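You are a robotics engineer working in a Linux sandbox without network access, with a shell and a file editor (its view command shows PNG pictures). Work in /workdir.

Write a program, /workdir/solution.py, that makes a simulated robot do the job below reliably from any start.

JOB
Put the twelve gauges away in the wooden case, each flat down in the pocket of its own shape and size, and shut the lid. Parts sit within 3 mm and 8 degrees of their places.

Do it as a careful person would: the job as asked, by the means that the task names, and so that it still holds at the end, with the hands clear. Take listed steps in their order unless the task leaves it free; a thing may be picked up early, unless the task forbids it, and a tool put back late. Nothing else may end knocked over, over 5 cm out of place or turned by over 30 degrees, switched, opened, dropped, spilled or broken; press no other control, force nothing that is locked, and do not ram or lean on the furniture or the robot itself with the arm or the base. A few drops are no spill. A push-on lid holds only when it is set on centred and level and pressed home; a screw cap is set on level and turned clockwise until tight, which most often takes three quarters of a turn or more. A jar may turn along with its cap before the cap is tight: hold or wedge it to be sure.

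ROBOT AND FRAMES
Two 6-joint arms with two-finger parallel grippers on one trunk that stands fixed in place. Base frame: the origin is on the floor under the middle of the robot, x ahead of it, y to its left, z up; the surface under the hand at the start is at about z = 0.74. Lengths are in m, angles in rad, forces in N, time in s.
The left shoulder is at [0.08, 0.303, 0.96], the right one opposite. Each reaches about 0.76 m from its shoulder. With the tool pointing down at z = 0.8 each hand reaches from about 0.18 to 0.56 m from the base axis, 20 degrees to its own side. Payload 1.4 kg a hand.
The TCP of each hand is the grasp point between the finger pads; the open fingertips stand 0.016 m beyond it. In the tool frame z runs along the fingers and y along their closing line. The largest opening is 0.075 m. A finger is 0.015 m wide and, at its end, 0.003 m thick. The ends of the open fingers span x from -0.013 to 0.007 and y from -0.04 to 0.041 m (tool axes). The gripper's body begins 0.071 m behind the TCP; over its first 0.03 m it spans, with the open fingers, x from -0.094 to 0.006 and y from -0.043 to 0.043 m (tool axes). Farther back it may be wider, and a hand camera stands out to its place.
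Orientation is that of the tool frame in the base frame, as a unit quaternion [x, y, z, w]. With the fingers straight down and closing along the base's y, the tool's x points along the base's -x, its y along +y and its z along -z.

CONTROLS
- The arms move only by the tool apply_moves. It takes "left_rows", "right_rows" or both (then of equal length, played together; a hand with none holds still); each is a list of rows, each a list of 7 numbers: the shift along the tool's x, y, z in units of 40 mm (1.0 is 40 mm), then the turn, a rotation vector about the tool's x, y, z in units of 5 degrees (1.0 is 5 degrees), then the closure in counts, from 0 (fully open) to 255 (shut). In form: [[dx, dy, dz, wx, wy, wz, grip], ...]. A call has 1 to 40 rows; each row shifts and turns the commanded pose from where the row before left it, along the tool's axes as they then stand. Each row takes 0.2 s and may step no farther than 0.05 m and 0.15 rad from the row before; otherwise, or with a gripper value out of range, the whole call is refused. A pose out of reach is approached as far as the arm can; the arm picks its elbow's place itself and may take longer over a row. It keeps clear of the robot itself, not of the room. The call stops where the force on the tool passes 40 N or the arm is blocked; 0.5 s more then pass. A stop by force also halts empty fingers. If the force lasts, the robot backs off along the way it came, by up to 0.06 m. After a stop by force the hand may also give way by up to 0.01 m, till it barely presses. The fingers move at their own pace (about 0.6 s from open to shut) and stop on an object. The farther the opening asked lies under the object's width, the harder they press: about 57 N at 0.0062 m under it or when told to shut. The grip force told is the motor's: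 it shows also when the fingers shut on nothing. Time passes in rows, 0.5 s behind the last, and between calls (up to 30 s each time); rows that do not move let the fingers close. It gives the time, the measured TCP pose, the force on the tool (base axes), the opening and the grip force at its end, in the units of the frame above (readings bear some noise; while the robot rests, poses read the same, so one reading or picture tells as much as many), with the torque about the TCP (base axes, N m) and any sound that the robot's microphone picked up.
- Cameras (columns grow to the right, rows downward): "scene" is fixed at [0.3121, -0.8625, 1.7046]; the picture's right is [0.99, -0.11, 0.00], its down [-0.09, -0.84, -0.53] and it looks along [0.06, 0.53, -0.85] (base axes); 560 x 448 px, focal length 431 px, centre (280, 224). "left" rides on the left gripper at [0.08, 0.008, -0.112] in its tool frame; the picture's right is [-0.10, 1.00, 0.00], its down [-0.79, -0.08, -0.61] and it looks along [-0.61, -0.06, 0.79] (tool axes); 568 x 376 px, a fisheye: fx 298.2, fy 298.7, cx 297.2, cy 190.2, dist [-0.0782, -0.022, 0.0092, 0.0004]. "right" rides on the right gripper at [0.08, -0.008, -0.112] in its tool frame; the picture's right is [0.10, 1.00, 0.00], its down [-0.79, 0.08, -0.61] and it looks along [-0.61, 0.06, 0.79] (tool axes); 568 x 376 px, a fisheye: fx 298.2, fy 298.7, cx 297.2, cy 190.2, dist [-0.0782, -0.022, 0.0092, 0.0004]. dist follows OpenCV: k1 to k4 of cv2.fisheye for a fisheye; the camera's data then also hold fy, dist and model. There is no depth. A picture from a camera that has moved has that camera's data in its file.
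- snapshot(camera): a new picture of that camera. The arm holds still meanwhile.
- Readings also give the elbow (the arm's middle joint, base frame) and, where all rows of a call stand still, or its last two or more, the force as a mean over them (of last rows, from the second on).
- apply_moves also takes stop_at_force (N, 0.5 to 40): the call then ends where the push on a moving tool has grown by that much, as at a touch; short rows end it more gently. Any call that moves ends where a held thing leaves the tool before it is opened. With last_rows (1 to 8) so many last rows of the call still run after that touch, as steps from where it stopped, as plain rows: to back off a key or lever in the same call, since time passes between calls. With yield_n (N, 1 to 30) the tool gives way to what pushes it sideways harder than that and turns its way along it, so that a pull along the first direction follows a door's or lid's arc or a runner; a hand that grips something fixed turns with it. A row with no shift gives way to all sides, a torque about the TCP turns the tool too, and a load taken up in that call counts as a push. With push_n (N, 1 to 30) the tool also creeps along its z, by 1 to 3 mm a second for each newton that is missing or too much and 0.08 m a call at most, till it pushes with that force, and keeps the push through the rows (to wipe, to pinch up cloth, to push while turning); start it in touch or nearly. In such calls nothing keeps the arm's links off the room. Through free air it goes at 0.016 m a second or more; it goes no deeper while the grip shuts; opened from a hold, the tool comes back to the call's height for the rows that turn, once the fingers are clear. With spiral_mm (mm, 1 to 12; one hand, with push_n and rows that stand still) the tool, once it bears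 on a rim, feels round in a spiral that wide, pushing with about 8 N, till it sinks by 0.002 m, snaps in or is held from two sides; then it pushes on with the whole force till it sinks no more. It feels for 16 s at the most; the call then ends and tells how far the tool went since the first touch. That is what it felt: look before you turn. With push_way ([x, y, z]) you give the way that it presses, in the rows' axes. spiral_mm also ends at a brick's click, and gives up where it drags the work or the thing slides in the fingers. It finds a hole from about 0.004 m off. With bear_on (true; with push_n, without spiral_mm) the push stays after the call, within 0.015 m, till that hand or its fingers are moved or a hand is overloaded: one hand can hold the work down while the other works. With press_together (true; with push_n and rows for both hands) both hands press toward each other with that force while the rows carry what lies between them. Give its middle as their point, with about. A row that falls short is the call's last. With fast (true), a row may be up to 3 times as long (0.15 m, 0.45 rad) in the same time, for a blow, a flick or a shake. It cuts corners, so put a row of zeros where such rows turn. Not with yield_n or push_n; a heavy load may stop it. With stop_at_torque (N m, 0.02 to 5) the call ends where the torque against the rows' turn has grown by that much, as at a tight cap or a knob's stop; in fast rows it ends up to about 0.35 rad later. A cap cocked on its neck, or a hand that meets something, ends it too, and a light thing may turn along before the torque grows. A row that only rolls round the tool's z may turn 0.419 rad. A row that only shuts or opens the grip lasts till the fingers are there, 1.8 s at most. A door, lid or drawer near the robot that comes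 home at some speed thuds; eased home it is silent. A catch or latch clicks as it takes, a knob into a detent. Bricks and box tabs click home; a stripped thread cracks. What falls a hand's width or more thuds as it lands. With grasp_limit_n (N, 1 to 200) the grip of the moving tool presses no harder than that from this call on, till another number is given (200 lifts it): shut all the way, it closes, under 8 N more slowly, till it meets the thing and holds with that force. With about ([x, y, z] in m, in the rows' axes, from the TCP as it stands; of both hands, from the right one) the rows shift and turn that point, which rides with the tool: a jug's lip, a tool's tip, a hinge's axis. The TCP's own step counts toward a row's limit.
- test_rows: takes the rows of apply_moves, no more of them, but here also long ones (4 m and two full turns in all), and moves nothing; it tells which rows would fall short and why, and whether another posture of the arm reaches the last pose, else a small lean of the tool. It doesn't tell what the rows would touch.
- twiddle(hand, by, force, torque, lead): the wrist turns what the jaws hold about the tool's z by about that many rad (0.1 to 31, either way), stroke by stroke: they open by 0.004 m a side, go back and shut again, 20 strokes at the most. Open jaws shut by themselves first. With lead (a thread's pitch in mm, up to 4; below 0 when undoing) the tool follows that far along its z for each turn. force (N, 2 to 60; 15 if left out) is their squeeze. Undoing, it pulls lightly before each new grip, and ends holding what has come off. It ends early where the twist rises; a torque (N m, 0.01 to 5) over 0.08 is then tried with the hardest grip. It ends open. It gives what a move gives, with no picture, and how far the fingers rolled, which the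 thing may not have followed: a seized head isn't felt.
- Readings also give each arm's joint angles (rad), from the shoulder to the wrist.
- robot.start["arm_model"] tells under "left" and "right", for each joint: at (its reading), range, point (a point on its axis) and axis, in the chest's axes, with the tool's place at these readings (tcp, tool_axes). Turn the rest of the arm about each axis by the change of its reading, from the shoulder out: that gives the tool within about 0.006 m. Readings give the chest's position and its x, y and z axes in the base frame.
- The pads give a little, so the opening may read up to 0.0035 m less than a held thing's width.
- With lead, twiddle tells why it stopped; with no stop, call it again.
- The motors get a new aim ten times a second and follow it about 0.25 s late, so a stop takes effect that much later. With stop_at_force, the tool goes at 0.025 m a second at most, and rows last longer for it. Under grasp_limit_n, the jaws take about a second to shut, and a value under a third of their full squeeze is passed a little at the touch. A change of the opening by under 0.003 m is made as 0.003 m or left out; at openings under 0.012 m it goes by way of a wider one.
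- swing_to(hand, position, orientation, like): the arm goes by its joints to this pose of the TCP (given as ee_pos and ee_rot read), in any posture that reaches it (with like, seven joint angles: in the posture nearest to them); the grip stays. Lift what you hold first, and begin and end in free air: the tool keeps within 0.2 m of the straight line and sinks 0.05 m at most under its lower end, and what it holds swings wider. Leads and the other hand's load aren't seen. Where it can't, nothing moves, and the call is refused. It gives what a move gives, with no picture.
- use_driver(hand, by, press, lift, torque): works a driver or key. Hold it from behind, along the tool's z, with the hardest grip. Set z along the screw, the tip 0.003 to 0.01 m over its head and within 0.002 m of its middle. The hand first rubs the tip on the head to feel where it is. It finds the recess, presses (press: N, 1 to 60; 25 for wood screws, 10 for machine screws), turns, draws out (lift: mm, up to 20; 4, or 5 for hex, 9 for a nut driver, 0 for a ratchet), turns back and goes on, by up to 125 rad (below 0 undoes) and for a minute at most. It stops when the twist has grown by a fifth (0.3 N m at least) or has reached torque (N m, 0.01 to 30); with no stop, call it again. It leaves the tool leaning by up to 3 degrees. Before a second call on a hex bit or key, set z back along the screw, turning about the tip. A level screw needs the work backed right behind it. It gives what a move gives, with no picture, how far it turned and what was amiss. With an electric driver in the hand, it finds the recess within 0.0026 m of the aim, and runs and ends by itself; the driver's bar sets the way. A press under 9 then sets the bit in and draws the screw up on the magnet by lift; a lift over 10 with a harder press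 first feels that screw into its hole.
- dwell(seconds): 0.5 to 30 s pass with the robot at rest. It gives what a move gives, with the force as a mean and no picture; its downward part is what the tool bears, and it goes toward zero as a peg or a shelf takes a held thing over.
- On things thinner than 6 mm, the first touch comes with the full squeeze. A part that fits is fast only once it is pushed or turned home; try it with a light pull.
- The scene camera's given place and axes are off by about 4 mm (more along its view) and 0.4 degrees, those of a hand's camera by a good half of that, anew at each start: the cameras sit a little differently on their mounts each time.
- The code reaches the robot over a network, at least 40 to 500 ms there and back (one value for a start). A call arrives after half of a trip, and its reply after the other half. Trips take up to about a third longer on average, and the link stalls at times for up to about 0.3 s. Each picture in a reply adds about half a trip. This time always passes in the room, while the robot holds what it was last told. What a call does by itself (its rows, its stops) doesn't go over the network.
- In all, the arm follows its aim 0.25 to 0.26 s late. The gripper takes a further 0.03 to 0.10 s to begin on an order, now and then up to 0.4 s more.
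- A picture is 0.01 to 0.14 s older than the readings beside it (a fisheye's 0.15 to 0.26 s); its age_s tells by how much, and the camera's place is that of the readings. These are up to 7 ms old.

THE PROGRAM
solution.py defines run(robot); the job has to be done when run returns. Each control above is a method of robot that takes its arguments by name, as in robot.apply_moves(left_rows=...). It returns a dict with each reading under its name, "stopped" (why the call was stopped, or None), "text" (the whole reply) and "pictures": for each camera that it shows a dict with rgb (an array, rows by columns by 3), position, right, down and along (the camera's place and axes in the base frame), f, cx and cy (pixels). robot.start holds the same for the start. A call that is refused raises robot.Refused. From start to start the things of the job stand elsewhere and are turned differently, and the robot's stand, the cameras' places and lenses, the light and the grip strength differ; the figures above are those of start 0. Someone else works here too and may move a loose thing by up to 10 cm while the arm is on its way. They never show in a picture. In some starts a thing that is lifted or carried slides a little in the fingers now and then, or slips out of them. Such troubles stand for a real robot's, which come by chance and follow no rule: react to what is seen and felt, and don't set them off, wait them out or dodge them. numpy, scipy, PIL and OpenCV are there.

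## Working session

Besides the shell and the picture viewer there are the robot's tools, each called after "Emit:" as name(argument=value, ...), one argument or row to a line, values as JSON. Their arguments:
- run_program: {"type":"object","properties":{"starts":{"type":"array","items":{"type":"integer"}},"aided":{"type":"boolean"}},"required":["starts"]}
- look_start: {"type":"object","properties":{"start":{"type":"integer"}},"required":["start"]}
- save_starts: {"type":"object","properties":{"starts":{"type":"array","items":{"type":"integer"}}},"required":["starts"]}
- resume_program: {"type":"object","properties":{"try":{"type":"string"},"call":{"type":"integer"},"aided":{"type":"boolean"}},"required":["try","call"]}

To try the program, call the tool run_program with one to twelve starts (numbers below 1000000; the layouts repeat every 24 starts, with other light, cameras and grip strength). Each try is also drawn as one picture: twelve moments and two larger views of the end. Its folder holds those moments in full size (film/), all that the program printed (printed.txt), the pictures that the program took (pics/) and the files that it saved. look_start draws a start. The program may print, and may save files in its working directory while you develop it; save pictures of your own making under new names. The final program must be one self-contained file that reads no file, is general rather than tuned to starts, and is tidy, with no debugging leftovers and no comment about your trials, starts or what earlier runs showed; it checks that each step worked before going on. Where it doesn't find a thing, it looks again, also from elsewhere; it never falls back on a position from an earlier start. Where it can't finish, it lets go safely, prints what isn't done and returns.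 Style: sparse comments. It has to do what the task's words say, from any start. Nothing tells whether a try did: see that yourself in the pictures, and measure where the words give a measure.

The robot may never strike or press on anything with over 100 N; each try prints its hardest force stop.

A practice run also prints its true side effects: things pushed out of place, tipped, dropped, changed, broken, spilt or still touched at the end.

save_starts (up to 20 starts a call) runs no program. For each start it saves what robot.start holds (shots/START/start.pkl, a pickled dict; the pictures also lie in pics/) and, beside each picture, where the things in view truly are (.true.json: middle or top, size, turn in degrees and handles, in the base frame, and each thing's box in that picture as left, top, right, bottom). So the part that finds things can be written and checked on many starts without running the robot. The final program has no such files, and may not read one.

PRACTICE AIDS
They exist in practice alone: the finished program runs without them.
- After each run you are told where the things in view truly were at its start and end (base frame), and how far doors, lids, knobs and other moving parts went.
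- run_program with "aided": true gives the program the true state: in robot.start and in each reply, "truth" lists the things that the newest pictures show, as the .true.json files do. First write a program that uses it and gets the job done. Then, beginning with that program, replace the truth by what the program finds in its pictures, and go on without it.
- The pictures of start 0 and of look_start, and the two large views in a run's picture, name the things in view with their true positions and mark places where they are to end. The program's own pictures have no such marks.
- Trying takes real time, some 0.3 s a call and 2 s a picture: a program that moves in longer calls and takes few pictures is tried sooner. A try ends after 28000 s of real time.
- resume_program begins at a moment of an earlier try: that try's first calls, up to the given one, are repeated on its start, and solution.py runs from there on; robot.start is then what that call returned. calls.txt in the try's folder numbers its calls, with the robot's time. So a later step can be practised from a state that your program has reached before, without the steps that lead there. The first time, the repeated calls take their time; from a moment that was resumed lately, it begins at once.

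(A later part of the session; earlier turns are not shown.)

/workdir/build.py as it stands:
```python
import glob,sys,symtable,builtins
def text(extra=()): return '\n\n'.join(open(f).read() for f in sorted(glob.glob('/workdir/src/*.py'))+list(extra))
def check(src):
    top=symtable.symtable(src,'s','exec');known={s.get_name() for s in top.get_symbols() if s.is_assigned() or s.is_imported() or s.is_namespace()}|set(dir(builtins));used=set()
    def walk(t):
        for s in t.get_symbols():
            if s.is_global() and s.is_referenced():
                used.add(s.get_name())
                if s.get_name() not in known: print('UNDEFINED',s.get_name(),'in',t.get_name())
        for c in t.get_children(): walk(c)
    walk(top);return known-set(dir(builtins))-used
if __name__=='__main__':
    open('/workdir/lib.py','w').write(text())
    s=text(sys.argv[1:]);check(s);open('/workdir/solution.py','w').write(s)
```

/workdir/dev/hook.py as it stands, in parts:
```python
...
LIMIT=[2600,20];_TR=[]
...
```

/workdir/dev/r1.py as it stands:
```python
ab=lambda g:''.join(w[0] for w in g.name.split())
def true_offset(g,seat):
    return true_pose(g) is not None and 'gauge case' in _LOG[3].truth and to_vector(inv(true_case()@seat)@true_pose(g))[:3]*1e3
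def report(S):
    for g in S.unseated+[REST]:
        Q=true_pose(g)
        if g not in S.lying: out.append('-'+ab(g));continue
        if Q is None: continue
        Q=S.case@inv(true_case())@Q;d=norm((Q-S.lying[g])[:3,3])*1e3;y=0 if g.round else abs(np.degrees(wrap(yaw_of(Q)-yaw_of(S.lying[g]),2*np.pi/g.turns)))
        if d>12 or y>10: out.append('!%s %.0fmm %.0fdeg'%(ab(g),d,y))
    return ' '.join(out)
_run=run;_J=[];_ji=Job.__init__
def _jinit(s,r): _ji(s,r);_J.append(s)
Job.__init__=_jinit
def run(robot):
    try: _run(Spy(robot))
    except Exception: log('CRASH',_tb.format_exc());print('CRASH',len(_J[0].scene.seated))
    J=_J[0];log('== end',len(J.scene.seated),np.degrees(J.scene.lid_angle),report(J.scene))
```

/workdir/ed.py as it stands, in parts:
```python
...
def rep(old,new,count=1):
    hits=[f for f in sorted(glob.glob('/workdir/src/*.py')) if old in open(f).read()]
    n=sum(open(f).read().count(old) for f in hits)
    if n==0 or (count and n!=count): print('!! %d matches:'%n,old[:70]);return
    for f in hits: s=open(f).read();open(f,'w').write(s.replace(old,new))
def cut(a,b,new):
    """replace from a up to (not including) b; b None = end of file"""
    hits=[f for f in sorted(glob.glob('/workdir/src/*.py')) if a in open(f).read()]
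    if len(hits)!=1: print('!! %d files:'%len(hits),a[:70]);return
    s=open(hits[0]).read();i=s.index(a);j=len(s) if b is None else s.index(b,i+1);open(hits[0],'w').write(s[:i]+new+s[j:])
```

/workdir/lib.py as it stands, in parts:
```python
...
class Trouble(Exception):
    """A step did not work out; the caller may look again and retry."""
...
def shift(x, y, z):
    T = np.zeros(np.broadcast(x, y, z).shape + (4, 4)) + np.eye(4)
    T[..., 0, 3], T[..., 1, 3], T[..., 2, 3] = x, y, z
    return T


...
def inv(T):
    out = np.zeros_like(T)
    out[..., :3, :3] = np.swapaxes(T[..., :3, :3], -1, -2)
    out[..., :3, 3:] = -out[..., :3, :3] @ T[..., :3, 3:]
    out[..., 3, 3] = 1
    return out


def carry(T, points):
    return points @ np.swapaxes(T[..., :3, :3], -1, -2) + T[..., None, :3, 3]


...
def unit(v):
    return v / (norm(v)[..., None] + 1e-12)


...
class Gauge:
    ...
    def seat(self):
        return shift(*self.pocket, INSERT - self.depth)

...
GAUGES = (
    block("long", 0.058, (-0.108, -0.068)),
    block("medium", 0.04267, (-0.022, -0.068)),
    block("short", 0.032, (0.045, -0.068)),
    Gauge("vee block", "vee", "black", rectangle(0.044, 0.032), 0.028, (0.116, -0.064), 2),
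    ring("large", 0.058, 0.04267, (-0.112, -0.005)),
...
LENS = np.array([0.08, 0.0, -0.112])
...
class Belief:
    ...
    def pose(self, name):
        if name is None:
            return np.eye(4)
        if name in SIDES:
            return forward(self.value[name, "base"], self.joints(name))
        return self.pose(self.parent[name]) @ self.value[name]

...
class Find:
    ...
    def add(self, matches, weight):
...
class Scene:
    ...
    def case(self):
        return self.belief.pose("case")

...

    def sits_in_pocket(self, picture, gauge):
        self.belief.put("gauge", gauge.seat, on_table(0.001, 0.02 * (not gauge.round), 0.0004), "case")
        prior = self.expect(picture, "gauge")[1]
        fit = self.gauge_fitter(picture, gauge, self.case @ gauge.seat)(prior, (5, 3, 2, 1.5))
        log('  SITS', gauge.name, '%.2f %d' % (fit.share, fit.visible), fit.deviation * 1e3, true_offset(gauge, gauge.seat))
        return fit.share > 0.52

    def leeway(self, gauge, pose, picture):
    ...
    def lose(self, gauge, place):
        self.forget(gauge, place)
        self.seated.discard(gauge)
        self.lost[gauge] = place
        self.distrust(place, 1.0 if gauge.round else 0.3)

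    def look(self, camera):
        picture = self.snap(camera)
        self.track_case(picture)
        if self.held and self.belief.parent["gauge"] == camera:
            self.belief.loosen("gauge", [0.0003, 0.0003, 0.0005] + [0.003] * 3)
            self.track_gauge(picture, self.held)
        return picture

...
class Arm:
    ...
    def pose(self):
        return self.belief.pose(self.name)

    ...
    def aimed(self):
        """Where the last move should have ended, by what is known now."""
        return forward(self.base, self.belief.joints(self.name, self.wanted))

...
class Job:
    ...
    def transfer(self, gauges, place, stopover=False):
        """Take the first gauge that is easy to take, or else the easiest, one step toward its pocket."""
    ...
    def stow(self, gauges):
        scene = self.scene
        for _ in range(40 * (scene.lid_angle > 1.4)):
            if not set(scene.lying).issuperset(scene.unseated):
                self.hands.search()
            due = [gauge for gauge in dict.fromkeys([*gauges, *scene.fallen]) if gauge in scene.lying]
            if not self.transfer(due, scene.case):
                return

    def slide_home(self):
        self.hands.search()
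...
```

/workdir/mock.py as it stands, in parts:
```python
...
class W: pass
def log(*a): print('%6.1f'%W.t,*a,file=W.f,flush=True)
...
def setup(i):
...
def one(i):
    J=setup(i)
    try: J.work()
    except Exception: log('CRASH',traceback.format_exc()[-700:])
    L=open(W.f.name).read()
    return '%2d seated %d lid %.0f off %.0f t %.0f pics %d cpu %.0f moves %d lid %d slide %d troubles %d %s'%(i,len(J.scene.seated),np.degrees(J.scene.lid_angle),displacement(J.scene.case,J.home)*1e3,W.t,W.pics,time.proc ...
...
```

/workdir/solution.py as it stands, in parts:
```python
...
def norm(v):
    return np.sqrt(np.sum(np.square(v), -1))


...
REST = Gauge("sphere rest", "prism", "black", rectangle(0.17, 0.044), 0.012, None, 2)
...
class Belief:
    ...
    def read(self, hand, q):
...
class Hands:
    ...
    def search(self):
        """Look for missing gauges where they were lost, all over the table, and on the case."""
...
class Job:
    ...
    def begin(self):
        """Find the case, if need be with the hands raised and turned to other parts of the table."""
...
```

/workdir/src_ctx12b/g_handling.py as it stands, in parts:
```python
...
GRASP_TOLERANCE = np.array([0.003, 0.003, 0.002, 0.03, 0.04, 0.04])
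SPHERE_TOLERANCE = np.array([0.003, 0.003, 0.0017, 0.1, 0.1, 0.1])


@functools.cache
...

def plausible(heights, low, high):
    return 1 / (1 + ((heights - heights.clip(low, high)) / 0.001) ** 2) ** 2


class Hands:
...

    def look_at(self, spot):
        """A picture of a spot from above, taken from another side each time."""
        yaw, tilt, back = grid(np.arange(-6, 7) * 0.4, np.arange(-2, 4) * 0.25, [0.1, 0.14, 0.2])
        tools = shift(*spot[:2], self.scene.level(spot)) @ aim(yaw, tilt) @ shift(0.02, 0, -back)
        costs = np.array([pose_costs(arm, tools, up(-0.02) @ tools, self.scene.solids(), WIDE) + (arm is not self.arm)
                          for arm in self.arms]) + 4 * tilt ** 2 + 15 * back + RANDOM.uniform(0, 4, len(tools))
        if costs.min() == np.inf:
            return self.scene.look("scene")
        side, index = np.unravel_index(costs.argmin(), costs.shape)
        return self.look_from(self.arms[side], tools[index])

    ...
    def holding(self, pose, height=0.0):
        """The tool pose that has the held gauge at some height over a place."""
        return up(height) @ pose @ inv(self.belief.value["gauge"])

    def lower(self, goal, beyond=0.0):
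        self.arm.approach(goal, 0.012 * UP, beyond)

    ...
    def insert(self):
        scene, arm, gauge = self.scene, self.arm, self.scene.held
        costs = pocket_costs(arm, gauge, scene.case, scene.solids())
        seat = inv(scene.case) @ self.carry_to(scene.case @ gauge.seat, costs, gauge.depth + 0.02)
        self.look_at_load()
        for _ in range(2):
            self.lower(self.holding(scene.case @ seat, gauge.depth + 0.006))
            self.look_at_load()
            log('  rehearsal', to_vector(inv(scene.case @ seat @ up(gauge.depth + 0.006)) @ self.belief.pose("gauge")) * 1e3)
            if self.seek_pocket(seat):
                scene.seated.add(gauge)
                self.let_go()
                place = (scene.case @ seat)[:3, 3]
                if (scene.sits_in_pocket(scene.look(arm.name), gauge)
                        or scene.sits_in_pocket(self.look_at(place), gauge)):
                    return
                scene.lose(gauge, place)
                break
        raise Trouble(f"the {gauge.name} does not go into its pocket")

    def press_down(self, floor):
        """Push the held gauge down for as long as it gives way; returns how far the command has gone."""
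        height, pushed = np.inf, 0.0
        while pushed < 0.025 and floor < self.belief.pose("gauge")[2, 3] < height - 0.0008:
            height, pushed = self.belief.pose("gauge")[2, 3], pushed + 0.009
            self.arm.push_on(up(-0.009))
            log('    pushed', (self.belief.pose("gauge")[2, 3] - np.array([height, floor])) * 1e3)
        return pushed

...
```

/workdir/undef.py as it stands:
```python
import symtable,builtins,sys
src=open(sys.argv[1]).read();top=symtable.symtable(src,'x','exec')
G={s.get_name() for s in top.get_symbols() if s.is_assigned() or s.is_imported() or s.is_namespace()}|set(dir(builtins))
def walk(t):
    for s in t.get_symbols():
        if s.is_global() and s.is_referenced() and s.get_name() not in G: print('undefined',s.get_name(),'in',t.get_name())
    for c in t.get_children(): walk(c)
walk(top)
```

```bash
cd /workdir && grep -n "^LENS\|^PINCH" src/*.py; grep -n "def insert" -A22 src/g_handling.py; python3 - <<'E'
from ed import *
rep('''    def sits_in_pocket(self, picture, gauge):
''','''    def seat_match(self, picture, gauge):
        """The share of its edges that a gauge shows where they belong when it lies flat in its pocket."""
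''')
rep('''        return fit.share > 0.52
''','''        return fit.matched / max(fit.visible, 12)
''')
rep('''    def look_at(self, spot):
        """A picture of a spot from above, taken from another side each time."""
''','''    def look_at(self, spot, slanting=False):
        """A picture of a spot from above, taken from another side each time."""
''')
rep('''        if costs.min() == np.inf:
            return self.scene.look("scene")
''','''        costs += 10 * slanting * ~aslant(carry(tools, LENS[None])[:, 0] - spot)
        if costs.min() == np.inf:
            return self.scene.look("scene")
''')
rep('''def plausible(heights''','''def aslant(sight):
    return unit(sight)[..., 2] < np.cos(0.55)


def plausible(heights''')
cut('''                place = (scene.case @ seat)[:3, 3]
                if (scene.sits''','''    def press_down''','''                if scene.seat_match(scene.look(arm.name), gauge) < SEAT_MATCHES[0]:
                    self.inspect([gauge])
                return
        raise Trouble(f"the {gauge.name} does not go into its pocket")

    def inspect(self, gauges):
        """Make sure that gauges lie flat in their pockets: a cocked one may show only in a slanting view."""
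        scene, doubtful = self.scene, set(gauges)
        places = {gauge: (scene.case @ gauge.seat)[:3, 3] for gauge in gauges}
        for gauge in gauges:
            for least in SEAT_MATCHES:
                if gauge in doubtful:
                    picture = self.look_at(places[gauge], slanting=True)
                    shown = {gauge} | {other for other in doubtful if aslant(picture.pose[:3, 3] - places[other])}
                    doubtful -= {other for other in shown if scene.seat_match(picture, other) > least}
            if gauge in doubtful:
                scene.lose(gauge, places[gauge])
                raise Trouble(f"the {gauge.name} does not lie flat in its pocket")

''')
rep('''SPHERE_TOLERANCE = np.array([0.003, 0.003, 0.0017, 0.1, 0.1, 0.1])
''','''SPHERE_TOLERANCE = np.array([0.003, 0.003, 0.0017, 0.1, 0.1, 0.1])
SEAT_MATCHES = (0.7, 0.67, 0.62)
''')
rep('''            if not self.transfer(due, scene.case):
                return
''','''            if not self.transfer(due, scene.case):
                self.hands.inspect([gauge for gauge in GAUGES if gauge in scene.seated])
                return
''')
E
grep -n "sits_in_pocket" -r src mock.py dev; cat > dev/r2.py <<'E'
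_sp=Hands.seek_pocket;_sm=Scene.seat_match;_F={};_blind=set()
def _badseek(self,seat):
    g,S,arm=self.scene.held,self.scene,self.arm
    if not _F:
        _F['rng']=r=np.random.default_rng(int(abs(S.case[0,3])*1e6));_F['todo']=[GAUGES[i] for i in r.permutation(9)[:3]];_F['blind']=_F['todo'][:2]
    if g not in _F['todo']: return _sp(self,seat)
    _F['todo'].remove(g);a=_F['rng'].uniform(0,6.28);off=shift(.0045*np.cos(a),.0045*np.sin(a),0)
    self.lower(arm.aimed@inv(arm.pose)@self.holding(S.case@seat@off,g.depth),0.005);log('== FAULT',g.name,g in _F['blind'])
    if g in _F['blind']: _blind.add(g)
    return True
def _badmatch(self,p,g):
    v=_sm(self,p,g)
    if g in _blind: _blind.remove(g);return 1.0
    return v
Hands.seek_pocket=_badseek;Scene.seat_match=_badmatch;LIMIT[:]=[3000,24]
E
python3 build.py dev/hook.py dev/r1.py dev/r2.py; cat mock.py | head -70
```

```text
src/b_kinematics.py:13:PINCH = np.array([-0.001, 0.0, 0.008])
src/b_kinematics.py:14:LENS = np.array([0.08, 0.0, -0.112])
369:    def insert(self):
370-        scene, arm, gauge = self.scene, self.arm, self.scene.held
371-        costs = pocket_costs(arm, gauge, scene.case, scene.solids())
372-        seat = inv(scene.case) @ self.carry_to(scene.case @ gauge.seat, costs, gauge.depth + 0.02)
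373-        self.look_at_load()
374-        for _ in range(2):
375-            self.lower(self.holding(scene.case @ seat, gauge.depth + 0.006))
376-            self.look_at_load()
377-            log('  rehearsal', to_vector(inv(scene.case @ seat @ up(gauge.depth + 0.006)) @ self.belief.pose("gauge")) * 1e3)
378-            if self.seek_pocket(seat):
379-                scene.seated.add(gauge)
380-                self.let_go()
381-                place = (scene.case @ seat)[:3, 3]
382-                if (scene.sits_in_pocket(scene.look(arm.name), gauge)
383-                        or scene.sits_in_pocket(self.look_at(place), gauge)):
384-                    return
385-                scene.lose(gauge, place)
386-                break
387-        raise Trouble(f"the {gauge.name} does not go into its pocket")
388-
389-    def press_down(self, floor):
390-        """Push the held gauge down for as long as it gives way; returns how far the command has gone."""
391-        height, pushed = np.inf, 0.0
mock.py:64:for n in 'track_case track_lid track_gauge calibrated sits_in_pocket'.split(): setattr(Scene,n,lambda *a,**k:True)
"""mock.py layouts... : planning-only runs (world = belief); logs in runs/mock_N"""
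import os,sys,time,traceback,pickle;os.environ['OPENBLAS_NUM_THREADS']='1'
import build,ld
exec(compile(build.text(),'/workdir/lib.py','exec'));open('/workdir/lib.py','w').write(build.text())
cv2.setNumThreads(1);np.set_printoptions(linewidth=220,suppress=True,formatter={"float":lambda x:"%.0f"%x})
class W: pass
def log(*a): print('%6.1f'%W.t,*a,file=W.f,flush=True)
def report(S): return 'cpu %.0f'%(time.process_time()-W.c0)+''.join(' -'+g.name for g in S.unseated if g not in S.lying)
def true_offset(*a): return ''
def where(t):
    W.n+=1
    if W.n>8: raise SystemError('cut off')
    return str(t)+' @'+'>'.join(f.name for f in traceback.extract_tb(t.__traceback__)[1:])
def alltruth(i):
    T=ld.truth(i)
    for j in (i+24,i-24):
        if 0<=j<40:
            for k,t in ld.truth(j).items(): T.setdefault(k,t)
    return T
def setup(i):
    os.makedirs(f'runs/mock_{i:02d}',exist_ok=True);W.f=open(f'runs/mock_{i:02d}/log.txt','w');W.t=W.n=W.pics=0;W.c0=time.process_time();W.T=alltruth(i)
    W.true={g:flat(*W.T[g.name]['centre'][:2],W.T[g.name]['centre'][2]-g.height/2,np.radians(W.T[g.name]['yaw'])*(not g.round)) for g in (*GAUGES,REST) if g.name in W.T}
    r=Mock(i);W.J=J=Job(r);J.scene.seated={g for g in GAUGES if g not in W.true}
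    rg=np.random.default_rng(i)
    B=Belief();step=rg.multivariate_normal(np.zeros(len(B.P)),B.P)
    for n,sl in B.slot.items():
        v=B.value[n];J.scene.belief.value[n]=v+step[sl]*(n[1]=='offset') if v.ndim==1 else v@from_vector(step[sl])
    return J
class Mock:
    class Refused(Exception): pass
    def __init__(s,i): s.start=ld.start(i);s.r=dict(s.start,stopped=None,text='');s.cmd={};s.q={}
    def snapshot(s,camera): W.t+=.5;W.pics+=1;return s.start
    def dwell(s,seconds): W.t+=.8;return s.r
    def swing_to(s,hand,position,orientation,like):
        s.cmd[hand]=shift(*position);s.cmd[hand][:3,:3]=Rotation.from_quat(orientation).as_matrix();s.q[hand]=inverse(shift(*SHOULDER*[1,SIDES[hand],1]),s.cmd[hand]);W.t+=1;return s.r
    def apply_moves(s,**kw):
        h='left' if 'left_rows' in kw else 'right';Q=[];S=W.J.scene;arm=S.arms[h];names=[f.name for f in traceback.extract_stack()][3:-2]
        for row in kw[h+'_rows']:
            v=np.array(row[:6])*ROW_UNITS;assert norm(v[:3])<=.05 and norm(v[3:])<=.15
            s.cmd[h]=s.cmd[h]@from_vector(v);c=inverse(arm.nominal,s.cmd[h]);g=gravity_torque(c);c=c+DROOP*g-S.belief.exerted(h,c)/STIFFNESS;f=FRICTION+LOAD_FRICTION*abs(g)
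            s.q[h]=np.clip(s.q[h],c-f,c+f);W.t+=.2
        W.t+=1;T=forward(arm.nominal,s.q[h]);s.r[h+'_ee_pos']=T[:3,3];s.r[h+'_ee_rot']=Rotation.from_matrix(T[:3,:3]).as_quat()
        o=WIDE*(1-row[6]/255)
        if o>0: s.r[h+'_opening']=o
        elif names[-1]=='jaws': s.r[h+'_opening']=float(sys._getframe(3).f_locals.get('width',0))
        elif s.r[h+'_opening']==s.r.get(h+'last'): s.r[h+'_opening']=0.
        if o>0: s.r[h+'last']=o
        return s.r
def snap(self,camera,data=None):
    p=Picture(camera+' camera',data or self.robot.snapshot(camera)['pictures'][camera]);p.pose=self.belief.pose(p.camera);H=[]
    for n,a in self.arms.items(): H+=[carry(a.pose,x) for x in hand_hulls(a.side,a.opening)] if n==camera else [c+r*BALL for c,r in zip(*arm_balls(a.base,a.q,a.opening))]
    p.clear=p.without(H+[s.corners() for s in TRUNK]*(camera=='scene'))
    if camera in SIDES: self.open_view.setdefault(camera,copy.copy(p))
    return p
def find_case(self,pictures):
    c=W.T['gauge case'];self.belief.value['case']=self.belief.value['room']=flat(*c['centre'][:2],RIM,np.radians(c['yaw']));p=pictures[0];p.balance();self.map_table(p,p.without(self.case_hulls()))
    for p in pictures[1:]: p.balance();self.map_table(p,p.without(self.case_hulls()))
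    self.table=cv2.convexHull(cv2.boxPoints(cv2.minAreaRect(self.table.astype(np.float32))))[:,0].astype(float);return True
def survey(self,p):
    m=p.without(self.case_hulls());self.covered=np.maximum(self.covered,view_quality(p,m,FLOOR.reshape(-1,2)).reshape(self.covered.shape))
    for g in list(W.true):
        if view_quality(p,m,W.true[g][None,:2,3])[0]>.3: self.remember(g,W.true.pop(g))
Scene.develop,Scene.find_case,Scene.survey=snap,find_case,survey
for n in 'track_case track_lid track_gauge calibrated sits_in_pocket'.split(): setattr(Scene,n,lambda *a,**k:True)
Hands.seek_pocket=lambda *a:True
def one(i):
    J=setup(i)
    try: J.work()
    except Exception: log('CRASH',traceback.format_exc()[-700:])
    L=open(W.f.name).read()
```

```bash
cd /workdir && sed -i 's/sits_in_pocket/seat_match/' mock.py && cat > o6.py <<'E'
import sys;src=open('mock.py').read();exec(src[:src.index('def one(i)')])
for i in range(int(sys.argv[1]),24,2):
    J=setup(i);J.begin();S=J.scene;S.seated=set(GAUGES);S.lying={g:p for g,p in S.lying.items() if g is REST};W.true={};out=[]
    for g in [GAUGES[k] for k in (0,3,5,8,9)]:
        pl=(S.case@g.seat)[:3,3]
        try: p=J.hands.look_at(pl,True);v=p.pose[:3,3]-pl;out.append('%s%.2f/%d'%(p.camera[0],np.arccos(unit(v)[2]),norm(v)*1e3))
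        except Trouble as t: out.append('T:'+str(t))
    t,n=W.t,W.pics;J.hands.inspect(GAUGES);print(i,*out,'| all: %d pics %.0f s'%(W.pics-n,W.t-t),flush=True)
E
timeout 250 python3 o6.py 0 > o6a.txt 2>&1 & timeout 250 python3 o6.py 1; wait; cat o6a.txt; python3 build.py dev/hook.py dev/r1.py dev/r2.py; python3 undef.py solution.py
```

```text
1 l0.65/247 l0.66/251 l0.65/248 r0.66/248 l0.65/249 | all: 1 pics 5 s
3 l0.65/248 l0.66/250 l0.65/248 l0.90/246 l0.89/247 | all: 1 pics 4 s
5 l0.65/248 r0.90/245 r0.90/245 r1.03/338 r0.90/248 | all: 1 pics 4 s
7 l0.90/246 r0.65/247 r0.65/248 r0.65/248 r0.89/246 | all: 1 pics 4 s
9 l0.66/249 r0.66/248 r0.66/250 r0.66/249 r0.90/247 | all: 2 pics 8 s
11 l0.65/248 l0.90/247 l0.66/251 r0.65/247 r0.65/249 | all: 1 pics 6 s
13 l0.60/284 l0.65/249 l0.65/248 l0.90/246 l0.65/250 | all: 2 pics 8 s
15 l0.66/249 r0.65/247 r0.66/250 r0.90/245 r0.84/287 | all: 1 pics 7 s
17 l0.84/284 l0.65/250 r0.65/248 r0.65/247 r0.89/248 | all: 2 pics 11 s
19 r1.15/244 r0.91/247 r0.79/341 r0.61/287 r0.85/285 | all: 2 pics 11 s
21 l1.03/338 l0.66/249 l1.14/244 l0.90/249 r1.02/340 | all: 1 pics 11 s
23 l0.65/248 l0.90/246 l0.66/250 r0.66/249 r0.65/250 | all: 3 pics 13 s
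0 r0.65/247 r0.60/285 r0.65/248 r0.65/248 r0.65/249 | all: 2 pics 15 s
2 l1.09/281 l0.66/250 l1.14/244 r0.66/248 r0.85/287 | all: 2 pics 9 s
4 l0.84/283 l0.65/249 l0.90/246 l0.60/288 r0.89/247 | all: 3 pics 19 s
6 l0.65/248 l0.65/248 l0.65/248 l0.60/288 l0.65/249 | all: 2 pics 14 s
8 l0.65/248 l0.66/249 l0.90/247 l0.66/252 r0.66/249 | all: 4 pics 20 s
10 l0.66/249 l0.66/249 l0.66/249 l0.66/250 l0.65/251 | all: 1 pics 6 s
12 l0.65/248 l0.90/247 l0.60/288 r0.89/246 r0.89/247 | all: 2 pics 9 s
14 l0.90/245 l0.65/249 r0.65/247 r0.66/248 r0.65/251 | all: 3 pics 15 s
16 l0.66/249 r0.66/247 r0.66/249 r0.66/249 r0.84/284 | all: 1 pics 5 s
18 l0.65/248 l0.90/246 l0.66/249 l0.90/246 l0.65/252 | all: 1 pics 5 s
20 l0.89/246 l0.66/250 l0.65/248 l0.90/247 l0.89/247 | all: 1 pics 4 s
22 l0.66/249 r0.66/247 r0.66/249 r0.66/249 r0.60/287 | all: 3 pics 12 s
```

Emit:
run_program(
  starts=[312,314,317,321,300,305,306,308],
  aided=true,
)

```text
start 312: the program ran to its end; ended at 1496 s after 721 calls; force stops 0; side effects: none; picture: runs/031_start312/film.png
truly, at the start (base frame, m): gauge case middle [0.395, -0.385, 0.756], turned 161.0 degrees; long gauge block middle [0.415, -0.064, 0.752], turned -124.0 degrees; medium gauge block middle [0.12, -0.607, 0.752], turned 128.0 degrees; short gauge block middle [0.56, 0.006, 0.752], turned -168.0 degrees; vee block middle [0.108, -0.5, 0.754], turned -165.0 degrees; large ring gauge middle [0.198, -0.547, 0.752], turned -127.0 degrees; medium ring gauge middle [0.524, -0.091, 0.752], turned -133.0 degrees; small ring gauge middle [0.245, -0.63, 0.752], turned -146.0 degrees; hexagon gauge middle [0.48, -0.003, 0.752], turned 150.0 degrees; angle gauge middle [0.309, -0.696, 0.752], turned -56.0 degrees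; large master sphere middle [0.708, -0.003, 0.761], turned -1.0 degrees; medium master sphere middle [0.51, -0.138, 0.757], turned -14.0 degrees; small master sphere middle [0.738, -0.181, 0.754], turned -3.0 degrees; gauge case lid middle [0.34, -0.547, 0.863], turned to 112.0 degrees (shut 0.0, open 112.0)
truly, at the end (base frame, m): gauge case middle [0.395, -0.385, 0.756], turned 161.0 degrees; long gauge block middle [0.519, -0.355, 0.772], turned -18.0 degrees; medium gauge block middle [0.436, -0.328, 0.772], turned 161.0 degrees; short gauge block middle [0.374, -0.306, 0.772], turned 161.0 degrees; vee block middle [0.305, -0.287, 0.774], turned -19.0 degrees; large ring gauge middle [0.502, -0.416, 0.772], turned -172.0 degrees; medium ring gauge middle [0.421, -0.389, 0.772], turned 88.0 degrees; small ring gauge middle [0.353, -0.366, 0.772], turned -89.0 degrees; hexagon gauge middle [0.284, -0.348, 0.772], turned -138.0 degrees; angle gauge middle [0.264, -0.411, 0.772], turned 162.0 degrees; large master sphere middle [0.478, -0.485, 0.78], turned -15.0 degrees; medium master sphere middle [0.407, -0.461, 0.778], turned -30.0 degrees; small master sphere middle [0.339, -0.438, 0.776], turned -65.0 degrees; gauge case lid middle [0.395, -0.385, 0.798], turned to -0.0 degrees (shut 0.0, open 112.0)
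truly, parts that move: gauge case lid turns from 0 (shut) to 112 (open) degrees: 112 at the start, -0 to 112 on the way, -0 at the end
Trying again: the small ring gauge is not where it was
Trying again: the vee block does not lie flat in its pocket
Trying again: stopped in row 7 (right hand): the held thing left the tool; the commanded pose is now the measured one
Trying again: stopped in row 6 (right hand): the held thing left the tool; the commanded pose is now the measured one
Trying again: the large ring gauge does not lie flat in its pocket
Trying again: the angle gauge does not lie flat in its pocket
All twelve gauges are in their pockets and the lid is shut.

start 314: the program ran to its end; ended at 1784 s after 778 calls; force stops 0; side effects: none; picture: runs/031_start314/film.png
truly, at the start (base frame, m): gauge case middle [0.575, -0.075, 0.756], turned -171.0 degrees; long gauge block middle [0.326, -0.007, 0.752], turned 119.0 degrees; medium gauge block middle [0.394, -0.381, 0.752], turned 61.0 degrees; short gauge block middle [0.365, 0.097, 0.752], turned 157.0 degrees; vee block middle [0.365, -0.259, 0.754], turned -147.0 degrees; large ring gauge middle [0.483, -0.266, 0.752], turned -101.0 degrees; medium ring gauge middle [0.314, 0.315, 0.752], turned 52.0 degrees; small ring gauge middle [0.451, -0.557, 0.752], turned 95.0 degrees; hexagon gauge middle [0.278, 0.212, 0.752], turned 106.0 degrees; angle gauge middle [0.324, -0.09, 0.752], turned 75.0 degrees; large master sphere middle [0.558, 0.322, 0.761], turned 140.0 degrees; medium master sphere middle [0.42, 0.377, 0.757], turned 36.0 degrees; small master sphere middle [0.665, 0.114, 0.754], turned 130.0 degrees; sphere rest middle [0.48, 0.216, 0.746], turned -90.0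 degrees; gauge case lid middle [0.6, -0.244, 0.863], turned to 112.0 degrees (shut 0.0, open 112.0)
truly, at the end (base frame, m): gauge case middle [0.569, -0.068, 0.756], turned -172.0 degrees; long gauge block middle [0.665, 0.015, 0.772], turned 8.0 degrees; medium gauge block middle [0.581, 0.003, 0.772], turned 8.0 degrees; short gauge block middle [0.514, -0.007, 0.772], turned -172.0 degrees; vee block middle [0.444, -0.021, 0.774], turned 8.0 degrees; large ring gauge middle [0.678, -0.046, 0.772], turned -118.0 degrees; medium ring gauge middle [0.594, -0.058, 0.772], turned -28.0 degrees; small ring gauge middle [0.522, -0.069, 0.772], turned 177.0 degrees; hexagon gauge middle [0.453, -0.084, 0.772], turned -111.0 degrees; angle gauge middle [0.462, -0.149, 0.772], turned -172.0 degrees; large master sphere middle [0.691, -0.119, 0.78], turned 64.0 degrees; medium master sphere middle [0.615, -0.131, 0.778], turned 22.0 degrees; small master sphere middle [0.544, -0.14, 0.776], turned 106.0 degrees; sphere rest middle [0.48, 0.216, 0.746], turned -90.0 degrees
truly, parts that move: gauge case lid turns from 0 (shut) to 112 (open) degrees: 112 at the start, -0 to 112 on the way, -0 at the end
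Trying again: the vee block is not where it was
Trying again: the case has not come any nearer to its goal
Trying again: stopped in row 6 (left hand): the held thing left the tool; the commanded pose is now the measured one
Trying again: stopped in row 7 (right hand): the held thing left the tool; the commanded pose is now the measured one
Trying again: the medium gauge block does not lie flat in its pocket
All twelve gauges are in their pockets and the lid is shut.

start 317: the program ran to its end; ended at 1353 s after 642 calls; force stops 0; side effects: none; picture: runs/031_start317/film.png
truly, at the start (base frame, m): gauge case middle [0.569, 0.0, 0.756], turned -8.0 degrees; long gauge block middle [0.27, 0.262, 0.752], turned 102.0 degrees; medium gauge block middle [0.317, -0.305, 0.752], turned 84.0 degrees; short gauge block middle [0.375, 0.336, 0.752], turned 43.0 degrees; vee block middle [0.309, 0.048, 0.754], turned 21.0 degrees; large ring gauge middle [0.516, -0.223, 0.752], turned -56.0 degrees; medium ring gauge middle [0.308, 0.437, 0.752], turned -41.0 degrees; small ring gauge middle [0.539, -0.303, 0.752], turned 117.0 degrees; hexagon gauge middle [0.399, 0.194, 0.752], turned -93.0 degrees; angle gauge middle [0.292, -0.071, 0.752], turned 49.0 degrees; large master sphere middle [0.657, 0.24, 0.773], turned 123.0 degrees; medium master sphere middle [0.539, 0.423, 0.757], turned 91.0 degrees; small master sphere middle [0.551, 0.335, 0.754], turned 40.0 degrees; gauge case lid middle [0.594, 0.169, 0.863], turned to 112.0 degrees (shut 0.0, open 112.0); sphere rest middle [0.637, 0.236, 0.746], turned -82.0 degrees
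truly, at the end (base frame, m): gauge case middle [0.569, 0.0, 0.756], turned -8.0 degrees; long gauge block middle [0.452, -0.053, 0.772], turned 172.0 degrees; medium gauge block middle [0.537, -0.064, 0.772], turned -9.0 degrees; short gauge block middle [0.603, -0.074, 0.772], turned 171.0 degrees; vee block middle [0.674, -0.081, 0.774], turned -8.0 degrees; large ring gauge middle [0.458, 0.011, 0.772], turned -32.0 degrees; medium ring gauge middle [0.543, -0.001, 0.772], turned 10.0 degrees; small ring gauge middle [0.614, -0.011, 0.772], turned 138.0 degrees; hexagon gauge middle [0.684, -0.017, 0.772], turned -68.0 degrees; angle gauge middle [0.694, 0.048, 0.772], turned -9.0 degrees; large master sphere middle [0.468, 0.084, 0.78], turned 28.0 degrees; medium master sphere middle [0.542, 0.072, 0.778], turned -64.0 degrees; small master sphere middle [0.613, 0.062, 0.776], turned -105.0 degrees
truly, parts that move: gauge case lid turns from 0 (shut) to 112 (open) degrees: 112 at the start, -0 to 112 on the way, -0 at the end
Trying again: the angle gauge is not where it was
Trying again: the large ring gauge does not lie flat in its pocket
Trying again: the medium gauge block does not lie flat in its pocket
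Trying again: the medium ring gauge does not lie flat in its pocket
All twelve gauges are in their pockets and the lid is shut.

start 321: the program ran to its end; ended at 1604 s after 735 calls; force stops 0; side effects: none; picture: runs/031_start321/film.png
truly, at the start (base frame, m): gauge case middle [0.49, -0.124, 0.756], turned -104.0 degrees; long gauge block middle [0.239, 0.025, 0.752], turned 116.0 degrees; medium gauge block middle [0.196, -0.256, 0.752], turned -78.0 degrees; short gauge block middle [0.177, 0.17, 0.752], turned 96.0 degrees; vee block middle [0.213, -0.052, 0.754], turned -146.0 degrees; large ring gauge middle [0.266, -0.541, 0.752], turned -71.0 degrees; medium ring gauge middle [0.243, 0.19, 0.752], turned -110.0 degrees; small ring gauge middle [0.24, -0.437, 0.752], turned 29.0 degrees; hexagon gauge middle [0.55, 0.162, 0.752], turned 130.0 degrees; angle gauge middle [0.394, -0.424, 0.752], turned -7.0 degrees; large master sphere middle [0.341, 0.197, 0.761], turned -41.0 degrees; medium master sphere middle [0.503, 0.267, 0.757], turned 136.0 degrees; small master sphere middle [0.225, 0.295, 0.754], turned 17.0 degrees; sphere rest middle [0.43, 0.216, 0.746], turned -90.0 degrees; gauge case lid middle [0.656, -0.167, 0.863], turned to 112.0 degrees (shut 0.0, open 112.0)
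truly, at the end (base frame, m): gauge case middle [0.49, -0.124, 0.756], turned -104.0 degrees; long gauge block middle [0.451, -0.003, 0.772], turned -104.0 degrees; medium gauge block middle [0.43, -0.085, 0.772], turned 76.0 degrees; short gauge block middle [0.413, -0.15, 0.772], turned 75.0 degrees; vee block middle [0.399, -0.22, 0.774], turned -104.0 degrees; large ring gauge middle [0.514, -0.014, 0.772], turned -103.0 degrees; medium ring gauge middle [0.491, -0.098, 0.772], turned 26.0 degrees; small ring gauge middle [0.473, -0.167, 0.772], turned 150.0 degrees; hexagon gauge middle [0.461, -0.236, 0.772], turned 136.0 degrees; angle gauge middle [0.526, -0.252, 0.772], turned -104.0 degrees; large master sphere middle [0.585, -0.033, 0.78], turned -67.0 degrees; medium master sphere middle [0.566, -0.107, 0.778], turned 73.0 degrees; small master sphere middle [0.547, -0.176, 0.776], turned 53.0 degrees; sphere rest middle [0.43, 0.216, 0.746], turned -90.0 degrees; gauge case lid middle [0.49, -0.124, 0.798], turned to -0.0 degrees (shut 0.0, open 112.0)
truly, parts that move: gauge case lid turns from 0 (shut) to 112 (open) degrees: 112 at the start, -0 to 112 on the way, -0 at the end
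Trying again: the medium gauge block does not lie flat in its pocket
Trying again: the vee block does not lie flat in its pocket
Trying again: the long gauge block does not lie flat in its pocket
Trying again: stopped in row 7 (left hand): the held thing left the tool; the commanded pose is now the measured one
Trying again: the hand does not get to its place
Trying again: the hand does not get to its place
Trying again: something holds the hand up
Trying again: the hand does not get to its place
All twelve gauges are in their pockets and the lid is shut.

start 300: the program ran to its end; ended at 1351 s after 648 calls; force stops 0; side effects: none; picture: runs/031_start300/film.png
truly, at the start (base frame, m): gauge case middle [0.479, -0.057, 0.756], turned -71.0 degrees; long gauge block middle [0.337, 0.359, 0.752], turned -161.0 degrees; medium gauge block middle [0.396, -0.377, 0.752], turned -135.0 degrees; short gauge block middle [0.497, 0.425, 0.752], turned -81.0 degrees; vee block middle [0.375, -0.462, 0.754], turned 153.0 degrees; large ring gauge middle [0.594, -0.337, 0.752], turned -133.0 degrees; medium ring gauge middle [0.26, 0.29, 0.752], turned 97.0 degrees; small ring gauge middle [0.303, -0.309, 0.752], turned -54.0 degrees; hexagon gauge middle [0.401, 0.272, 0.752], turned 41.0 degrees; angle gauge middle [0.287, -0.169, 0.752], turned 99.0 degrees; large master sphere middle [0.638, 0.25, 0.761], turned -143.0 degrees; medium master sphere middle [0.665, 0.394, 0.757], turned -163.0 degrees; small master sphere middle [0.423, 0.417, 0.754], turned -127.0 degrees; sphere rest middle [0.53, 0.266, 0.746], turned -90.0 degrees
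truly, at the end (base frame, m): gauge case middle [0.46, -0.053, 0.756], turned -78.0 degrees; long gauge block middle [0.371, 0.039, 0.772], turned 102.0 degrees; medium gauge block middle [0.388, -0.045, 0.772], turned -78.0 degrees; short gauge block middle [0.403, -0.112, 0.772], turned 102.0 degrees; vee block middle [0.421, -0.18, 0.774], turned 102.0 degrees; large ring gauge middle [0.431, 0.055, 0.772], turned -170.0 degrees; medium ring gauge middle [0.449, -0.029, 0.772], turned -40.0 degrees; small ring gauge middle [0.464, -0.1, 0.772], turned 153.0 degrees; hexagon gauge middle [0.484, -0.166, 0.772], turned -78.0 degrees; angle gauge middle [0.549, -0.152, 0.772], turned -78.0 degrees; large master sphere middle [0.504, 0.071, 0.78], turned 100.0 degrees; medium master sphere middle [0.519, -0.003, 0.778], turned 30.0 degrees; small master sphere middle [0.533, -0.073, 0.776], turned -157.0 degrees; sphere rest middle [0.53, 0.266, 0.746], turned -90.0 degrees; gauge case lid middle [0.459, -0.053, 0.798], turned to -0.0 degrees (shut 0.0, open 112.0)
truly, parts that move: gauge case lid turns from 0 (shut) to 112 (open) degrees: 112 at the start, -0 to 112 on the way, -0 at the end
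Trying again: the vee block does not lie flat in its pocket
Trying again: stopped in row 8 (right hand): the held thing left the tool; the commanded pose is now the measured one
Trying again: the large ring gauge does not lie flat in its pocket
Trying again: the small ring gauge does not lie flat in its pocket
All twelve gauges are in their pockets and the lid is shut.

start 305: the program ran to its end; ended at 1616 s after 676 calls; force stops 0; side effects: none; picture: runs/031_start305/film.png
truly, at the start (base frame, m): gauge case middle [0.524, -0.091, 0.756], turned -167.0 degrees; long gauge block middle [0.631, 0.341, 0.752], turned 93.0 degrees; medium gauge block middle [0.611, -0.346, 0.752], turned 82.0 degrees; short gauge block middle [0.474, 0.319, 0.752], turned -7.0 degrees; vee block middle [0.328, -0.296, 0.754], turned 115.0 degrees; large ring gauge middle [0.441, -0.374, 0.752], turned -62.0 degrees; medium ring gauge middle [0.408, 0.135, 0.752], turned -167.0 degrees; small ring gauge middle [0.453, -0.456, 0.752], turned -77.0 degrees; hexagon gauge middle [0.323, 0.169, 0.752], turned -163.0 degrees; angle gauge middle [0.332, -0.528, 0.752], turned 136.0 degrees; large master sphere middle [0.372, 0.311, 0.761], turned 168.0 degrees; medium master sphere middle [0.491, 0.131, 0.757], turned -130.0 degrees; small master sphere middle [0.653, 0.186, 0.754], turned -123.0 degrees; gauge case lid middle [0.563, -0.258, 0.863], turned to 112.0 degrees (shut 0.0, open 112.0); sphere rest middle [0.58, 0.216, 0.746], turned -90.0 degrees
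truly, at the end (base frame, m): gauge case middle [0.524, -0.091, 0.756], turned -167.0 degrees; long gauge block middle [0.614, -0.001, 0.772], turned 13.0 degrees; medium gauge block middle [0.529, -0.02, 0.772], turned 13.0 degrees; short gauge block middle [0.465, -0.036, 0.772], turned 13.0 degrees; vee block middle [0.396, -0.055, 0.774], turned 14.0 degrees; large ring gauge middle [0.632, -0.06, 0.772], turned -108.0 degrees; medium ring gauge middle [0.547, -0.081, 0.772], turned 161.0 degrees; small ring gauge middle [0.478, -0.096, 0.772], turned -63.0 degrees; hexagon gauge middle [0.41, -0.117, 0.772], turned 13.0 degrees; angle gauge middle [0.425, -0.182, 0.772], turned -167.0 degrees; large master sphere middle [0.647, -0.132, 0.78], turned 93.0 degrees; medium master sphere middle [0.573, -0.15, 0.778], turned -36.0 degrees; small master sphere middle [0.504, -0.167, 0.776], turned -168.0 degrees; gauge case lid middle [0.524, -0.09, 0.798], turned to -0.0 degrees (shut 0.0, open 112.0)
truly, parts that move: gauge case lid turns from 0 (shut) to 112 (open) degrees: 112 at the start, -0 to 112 on the way, -0 at the end
Trying again: the hand does not get to its place
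Trying again: the vee block does not lie flat in its pocket
Trying again: the medium gauge block does not lie flat in its pocket
Trying again: the angle gauge does not lie flat in its pocket
All twelve gauges are in their pockets and the lid is shut.

start 306: the program ran to its end; ended at 1186 s after 473 calls; force stops 0; side effects: none; picture: runs/031_start306/film.png
truly, at the start (base frame, m): gauge case middle [0.465, 0.061, 0.756], turned -81.0 degrees; long gauge block middle [0.456, 0.343, 0.752], turned -3.0 degrees; medium gauge block middle [0.486, -0.279, 0.752], turned -13.0 degrees; short gauge block middle [0.35, 0.528, 0.752], turned 73.0 degrees; vee block middle [0.398, -0.214, 0.754], turned -127.0 degrees; large ring gauge middle [0.598, -0.205, 0.752], turned 21.0 degrees; medium ring gauge middle [0.341, 0.433, 0.752], turned 156.0 degrees; small ring gauge middle [0.508, -0.202, 0.752], turned -102.0 degrees; hexagon gauge middle [0.542, 0.5, 0.752], turned 75.0 degrees; angle gauge middle [0.358, -0.366, 0.752], turned 111.0 degrees; large master sphere middle [0.365, 0.292, 0.761], turned 105.0 degrees; medium master sphere middle [0.504, 0.351, 0.757], turned -51.0 degrees; small master sphere middle [0.409, 0.498, 0.754], turned -64.0 degrees; sphere rest middle [0.565, 0.344, 0.746], turned -103.0 degrees; gauge case lid middle [0.634, 0.089, 0.863], turned to 112.0 degrees (shut 0.0, open 112.0)
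truly, at the end (base frame, m): gauge case middle [0.465, 0.061, 0.756], turned -81.0 degrees; long gauge block middle [0.379, 0.156, 0.772], turned -81.0 degrees; medium gauge block middle [0.394, 0.072, 0.772], turned 99.0 degrees; short gauge block middle [0.406, 0.005, 0.772], turned 100.0 degrees; vee block middle [0.421, -0.064, 0.774], turned -80.0 degrees; large ring gauge middle [0.442, 0.171, 0.772], turned 60.0 degrees; medium ring gauge middle [0.455, 0.086, 0.772], turned 30.0 degrees; small ring gauge middle [0.468, 0.015, 0.772], turned -123.0 degrees; hexagon gauge middle [0.484, -0.053, 0.772], turned -141.0 degrees; angle gauge middle [0.549, -0.043, 0.772], turned -81.0 degrees; large master sphere middle [0.514, 0.183, 0.78], turned 9.0 degrees; medium master sphere middle [0.525, 0.108, 0.778], turned 171.0 degrees; small master sphere middle [0.538, 0.035, 0.776], turned 126.0 degrees; sphere rest middle [0.565, 0.344, 0.746], turned -103.0 degrees; gauge case lid middle [0.464, 0.061, 0.798], turned to -0.0 degrees (shut 0.0, open 112.0)
truly, parts that move: gauge case lid turns from 0 (shut) to 112 (open) degrees: 112 at the start, -0 to 112 on the way, -0 at the end
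Trying again: the medium gauge block does not lie flat in its pocket
Trying again: the long gauge block does not lie flat in its pocket
All twelve gauges are in their pockets and the lid is shut.

start 308: the program ran to its end; ended at 1605 s after 687 calls; force stops 0; side effects: none; picture: runs/031_start308/film.png
truly, at the start (base frame, m): gauge case middle [0.429, -0.08, 0.756], turned -100.0 degrees; long gauge block middle [0.618, 0.189, 0.752], turned -42.0 degrees; medium gauge block middle [0.452, -0.436, 0.752], turned -176.0 degrees; short gauge block middle [0.294, 0.167, 0.752], turned -109.0 degrees; vee block middle [0.39, -0.318, 0.754], turned -57.0 degrees; large ring gauge middle [0.431, -0.571, 0.752], turned -24.0 degrees; medium ring gauge middle [0.286, 0.247, 0.752], turned 111.0 degrees; small ring gauge middle [0.632, -0.24, 0.752], turned -65.0 degrees; hexagon gauge middle [0.359, 0.22, 0.752], turned 167.0 degrees; angle gauge middle [0.257, -0.098, 0.752], turned 83.0 degrees; large master sphere middle [0.521, 0.222, 0.773], turned -93.0 degrees; medium master sphere middle [0.618, 0.34, 0.757], turned -151.0 degrees; small master sphere middle [0.464, 0.356, 0.754], turned 6.0 degrees; sphere rest middle [0.541, 0.219, 0.746], turned -89.0 degrees; gauge case lid middle [0.598, -0.11, 0.863], turned to 112.0 degrees (shut 0.0, open 112.0)
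truly, at the end (base frame, m): gauge case middle [0.429, -0.08, 0.756], turned -100.0 degrees; long gauge block middle [0.381, 0.038, 0.772], turned -100.0 degrees; medium gauge block middle [0.366, -0.046, 0.772], turned -100.0 degrees; short gauge block middle [0.354, -0.112, 0.772], turned -100.0 degrees; vee block middle [0.345, -0.183, 0.774], turned 80.0 degrees; large ring gauge middle [0.445, 0.032, 0.772], turned -110.0 degrees; medium ring gauge middle [0.429, -0.053, 0.772], turned -20.0 degrees; small ring gauge middle [0.416, -0.124, 0.772], turned 34.0 degrees; hexagon gauge middle [0.409, -0.194, 0.772], turned 140.0 degrees; angle gauge middle [0.473, -0.206, 0.772], turned -100.0 degrees; large master sphere middle [0.517, 0.018, 0.78], turned 45.0 degrees; medium master sphere middle [0.501, -0.056, 0.778], turned 59.0 degrees; small master sphere middle [0.491, -0.127, 0.776], turned -84.0 degrees; gauge case lid middle [0.428, -0.08, 0.798], turned to -0.0 degrees (shut 0.0, open 112.0); sphere rest middle [0.541, 0.219, 0.746], turned -89.0 degrees
truly, parts that move: gauge case lid turns from 0 (shut) to 112 (open) degrees: 112 at the start, -0 to 112 on the way, -0 at the end
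Trying again: the medium gauge block does not lie flat in its pocket
Trying again: stopped in row 7 (right hand): the held thing left the tool; the commanded pose is now the measured one
Trying again: the small ring gauge does not lie flat in its pocket
Trying again: the angle gauge does not lie flat in its pocket
All twelve gauges are in their pockets and the lid is shut.
```

```bash
cd /workdir && python3 final.py; python3 undef.py solution.py; cp solution.py solution_032.py; rm -rf src_ctx13; cp -r src src_ctx13; grep -n "log(\|truth\|FAULT\|open(" solution.py; python3 - <<'E'
import glob,re,numpy as np
ok=[];bad=[]
for f in sorted(glob.glob('runs/031_*/log.txt')):
    last={};ev=[]
    for l in open(f,errors='ignore'):
        m=re.search(r'SITS ([a-z ]+?) (\d\.\d\d) (\d+) \[.*?\] \[(.*?)\]',l)
        if m:
            z=float(m[4].split()[2]);last[m[1]]=z
            if int(m[3])>=12:(bad if z>2 else ok).append(float(m[2]))
        m=re.search(r'TROUBLE the (.*) does not lie flat',l)
        if m: ev.append((m[1],last[m[1]]))
    print(f[5:17],ev)
print('seated',len(ok),np.percentile(ok,[0,5,50]),'cocked',len(bad),np.percentile(bad,[50,95,100]))
E
grep -a "== \|TROUBLE" runs/031_start321/log.txt | sed 's/cpu .*extra [0-9]*//' | tail -22 | cut -c1-150
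```

```text
unused {'run', 'TO_FELT'}
2725 lines; long: []
031_start300 [('vee block', 5.0), ('large ring gauge', 9.0), ('small ring gauge', 9.0)]
031_start305 [('vee block', 10.0), ('medium gauge block', 4.0), ('angle gauge', 8.0)]
031_start306 [('medium gauge block', 10.0), ('long gauge block', 10.0)]
031_start308 [('medium gauge block', 4.0), ('small ring gauge', 9.0), ('angle gauge', 7.0)]
031_start312 [('vee block', 5.0), ('large ring gauge', 9.0), ('angle gauge', 10.0)]
031_start314 [('medium gauge block', 10.0)]
031_start317 [('large ring gauge', 9.0), ('medium gauge block', 5.0), ('medium ring gauge', 9.0)]
031_start321 [('medium gauge block', 4.0), ('vee block', 5.0), ('long gauge block', 4.0)]
seated 351 [0.53 0.69 0.9 ] cocked 118 [0.315 0.633 0.82 ]
 979.8 == medium master sphere left tilt 0 cost 3.3 None 
1068.0 TROUBLE the vee block does not lie flat in its pocket @<lambda>>stow>inspect
1073.0 == seek vee block (np.float64(1.0), array([ 1.7,  4.7, -5.5]))
1073.0 == vee block right tilt -8 cost 4.7 [280.   0.] 
1115.6 == vee block right tilt -12 cost 2.1 None 
1180.7 TROUBLE the long gauge block does not lie flat in its pocket @<lambda>>stow>inspect
1188.0 == seek long gauge block (np.float64(0.86), array([ 3.7,  1.1, -4.2]))
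1188.0 == long gauge block left tilt 36 cost 7.6 [360.  60.] 
1219.7 TROUBLE stopped in row 7 (left hand): the held thing left the tool; the comman @<lambda>>stow>transfer>pick>take>follow>send
1227.1 == seek long gauge block (np.float64(0.99), array([-2.8,  1.4,  3.3]))
1227.1 == long gauge block right tilt 12 cost 7.8 [320.  60.] 
1280.2 TROUBLE the hand does not get to its place @<lambda>>stow>transfer>pick>take>close_in
1283.8 == long gauge block right tilt 12 cost 7.1 [320.  80.] 
1328.1 TROUBLE the hand does not get to its place @<lambda>>stow>transfer>pick>take>close_in
1331.7 == long gauge block left tilt -12 cost 7.8 [300. 100.] 
1351.6 TROUBLE something holds the hand up @<lambda>>stow>transfer>pick>take>close_in
1355.3 == long gauge block right tilt 12 cost 8.9 [320.  40.] 
1409.6 TROUBLE the hand does not get to its place @<lambda>>stow>transfer>pick>take>close_in
1413.3 == long gauge block right tilt 20 cost 9.4 [300.  40.] 
1477.1 == long gauge block left tilt 8 cost 5.9 None 
1545.3 == lid right [112.   0.] 0.05 [   0.  -223.5   14. ]
1603.8 == end 12 -0.12220426707786085 
```

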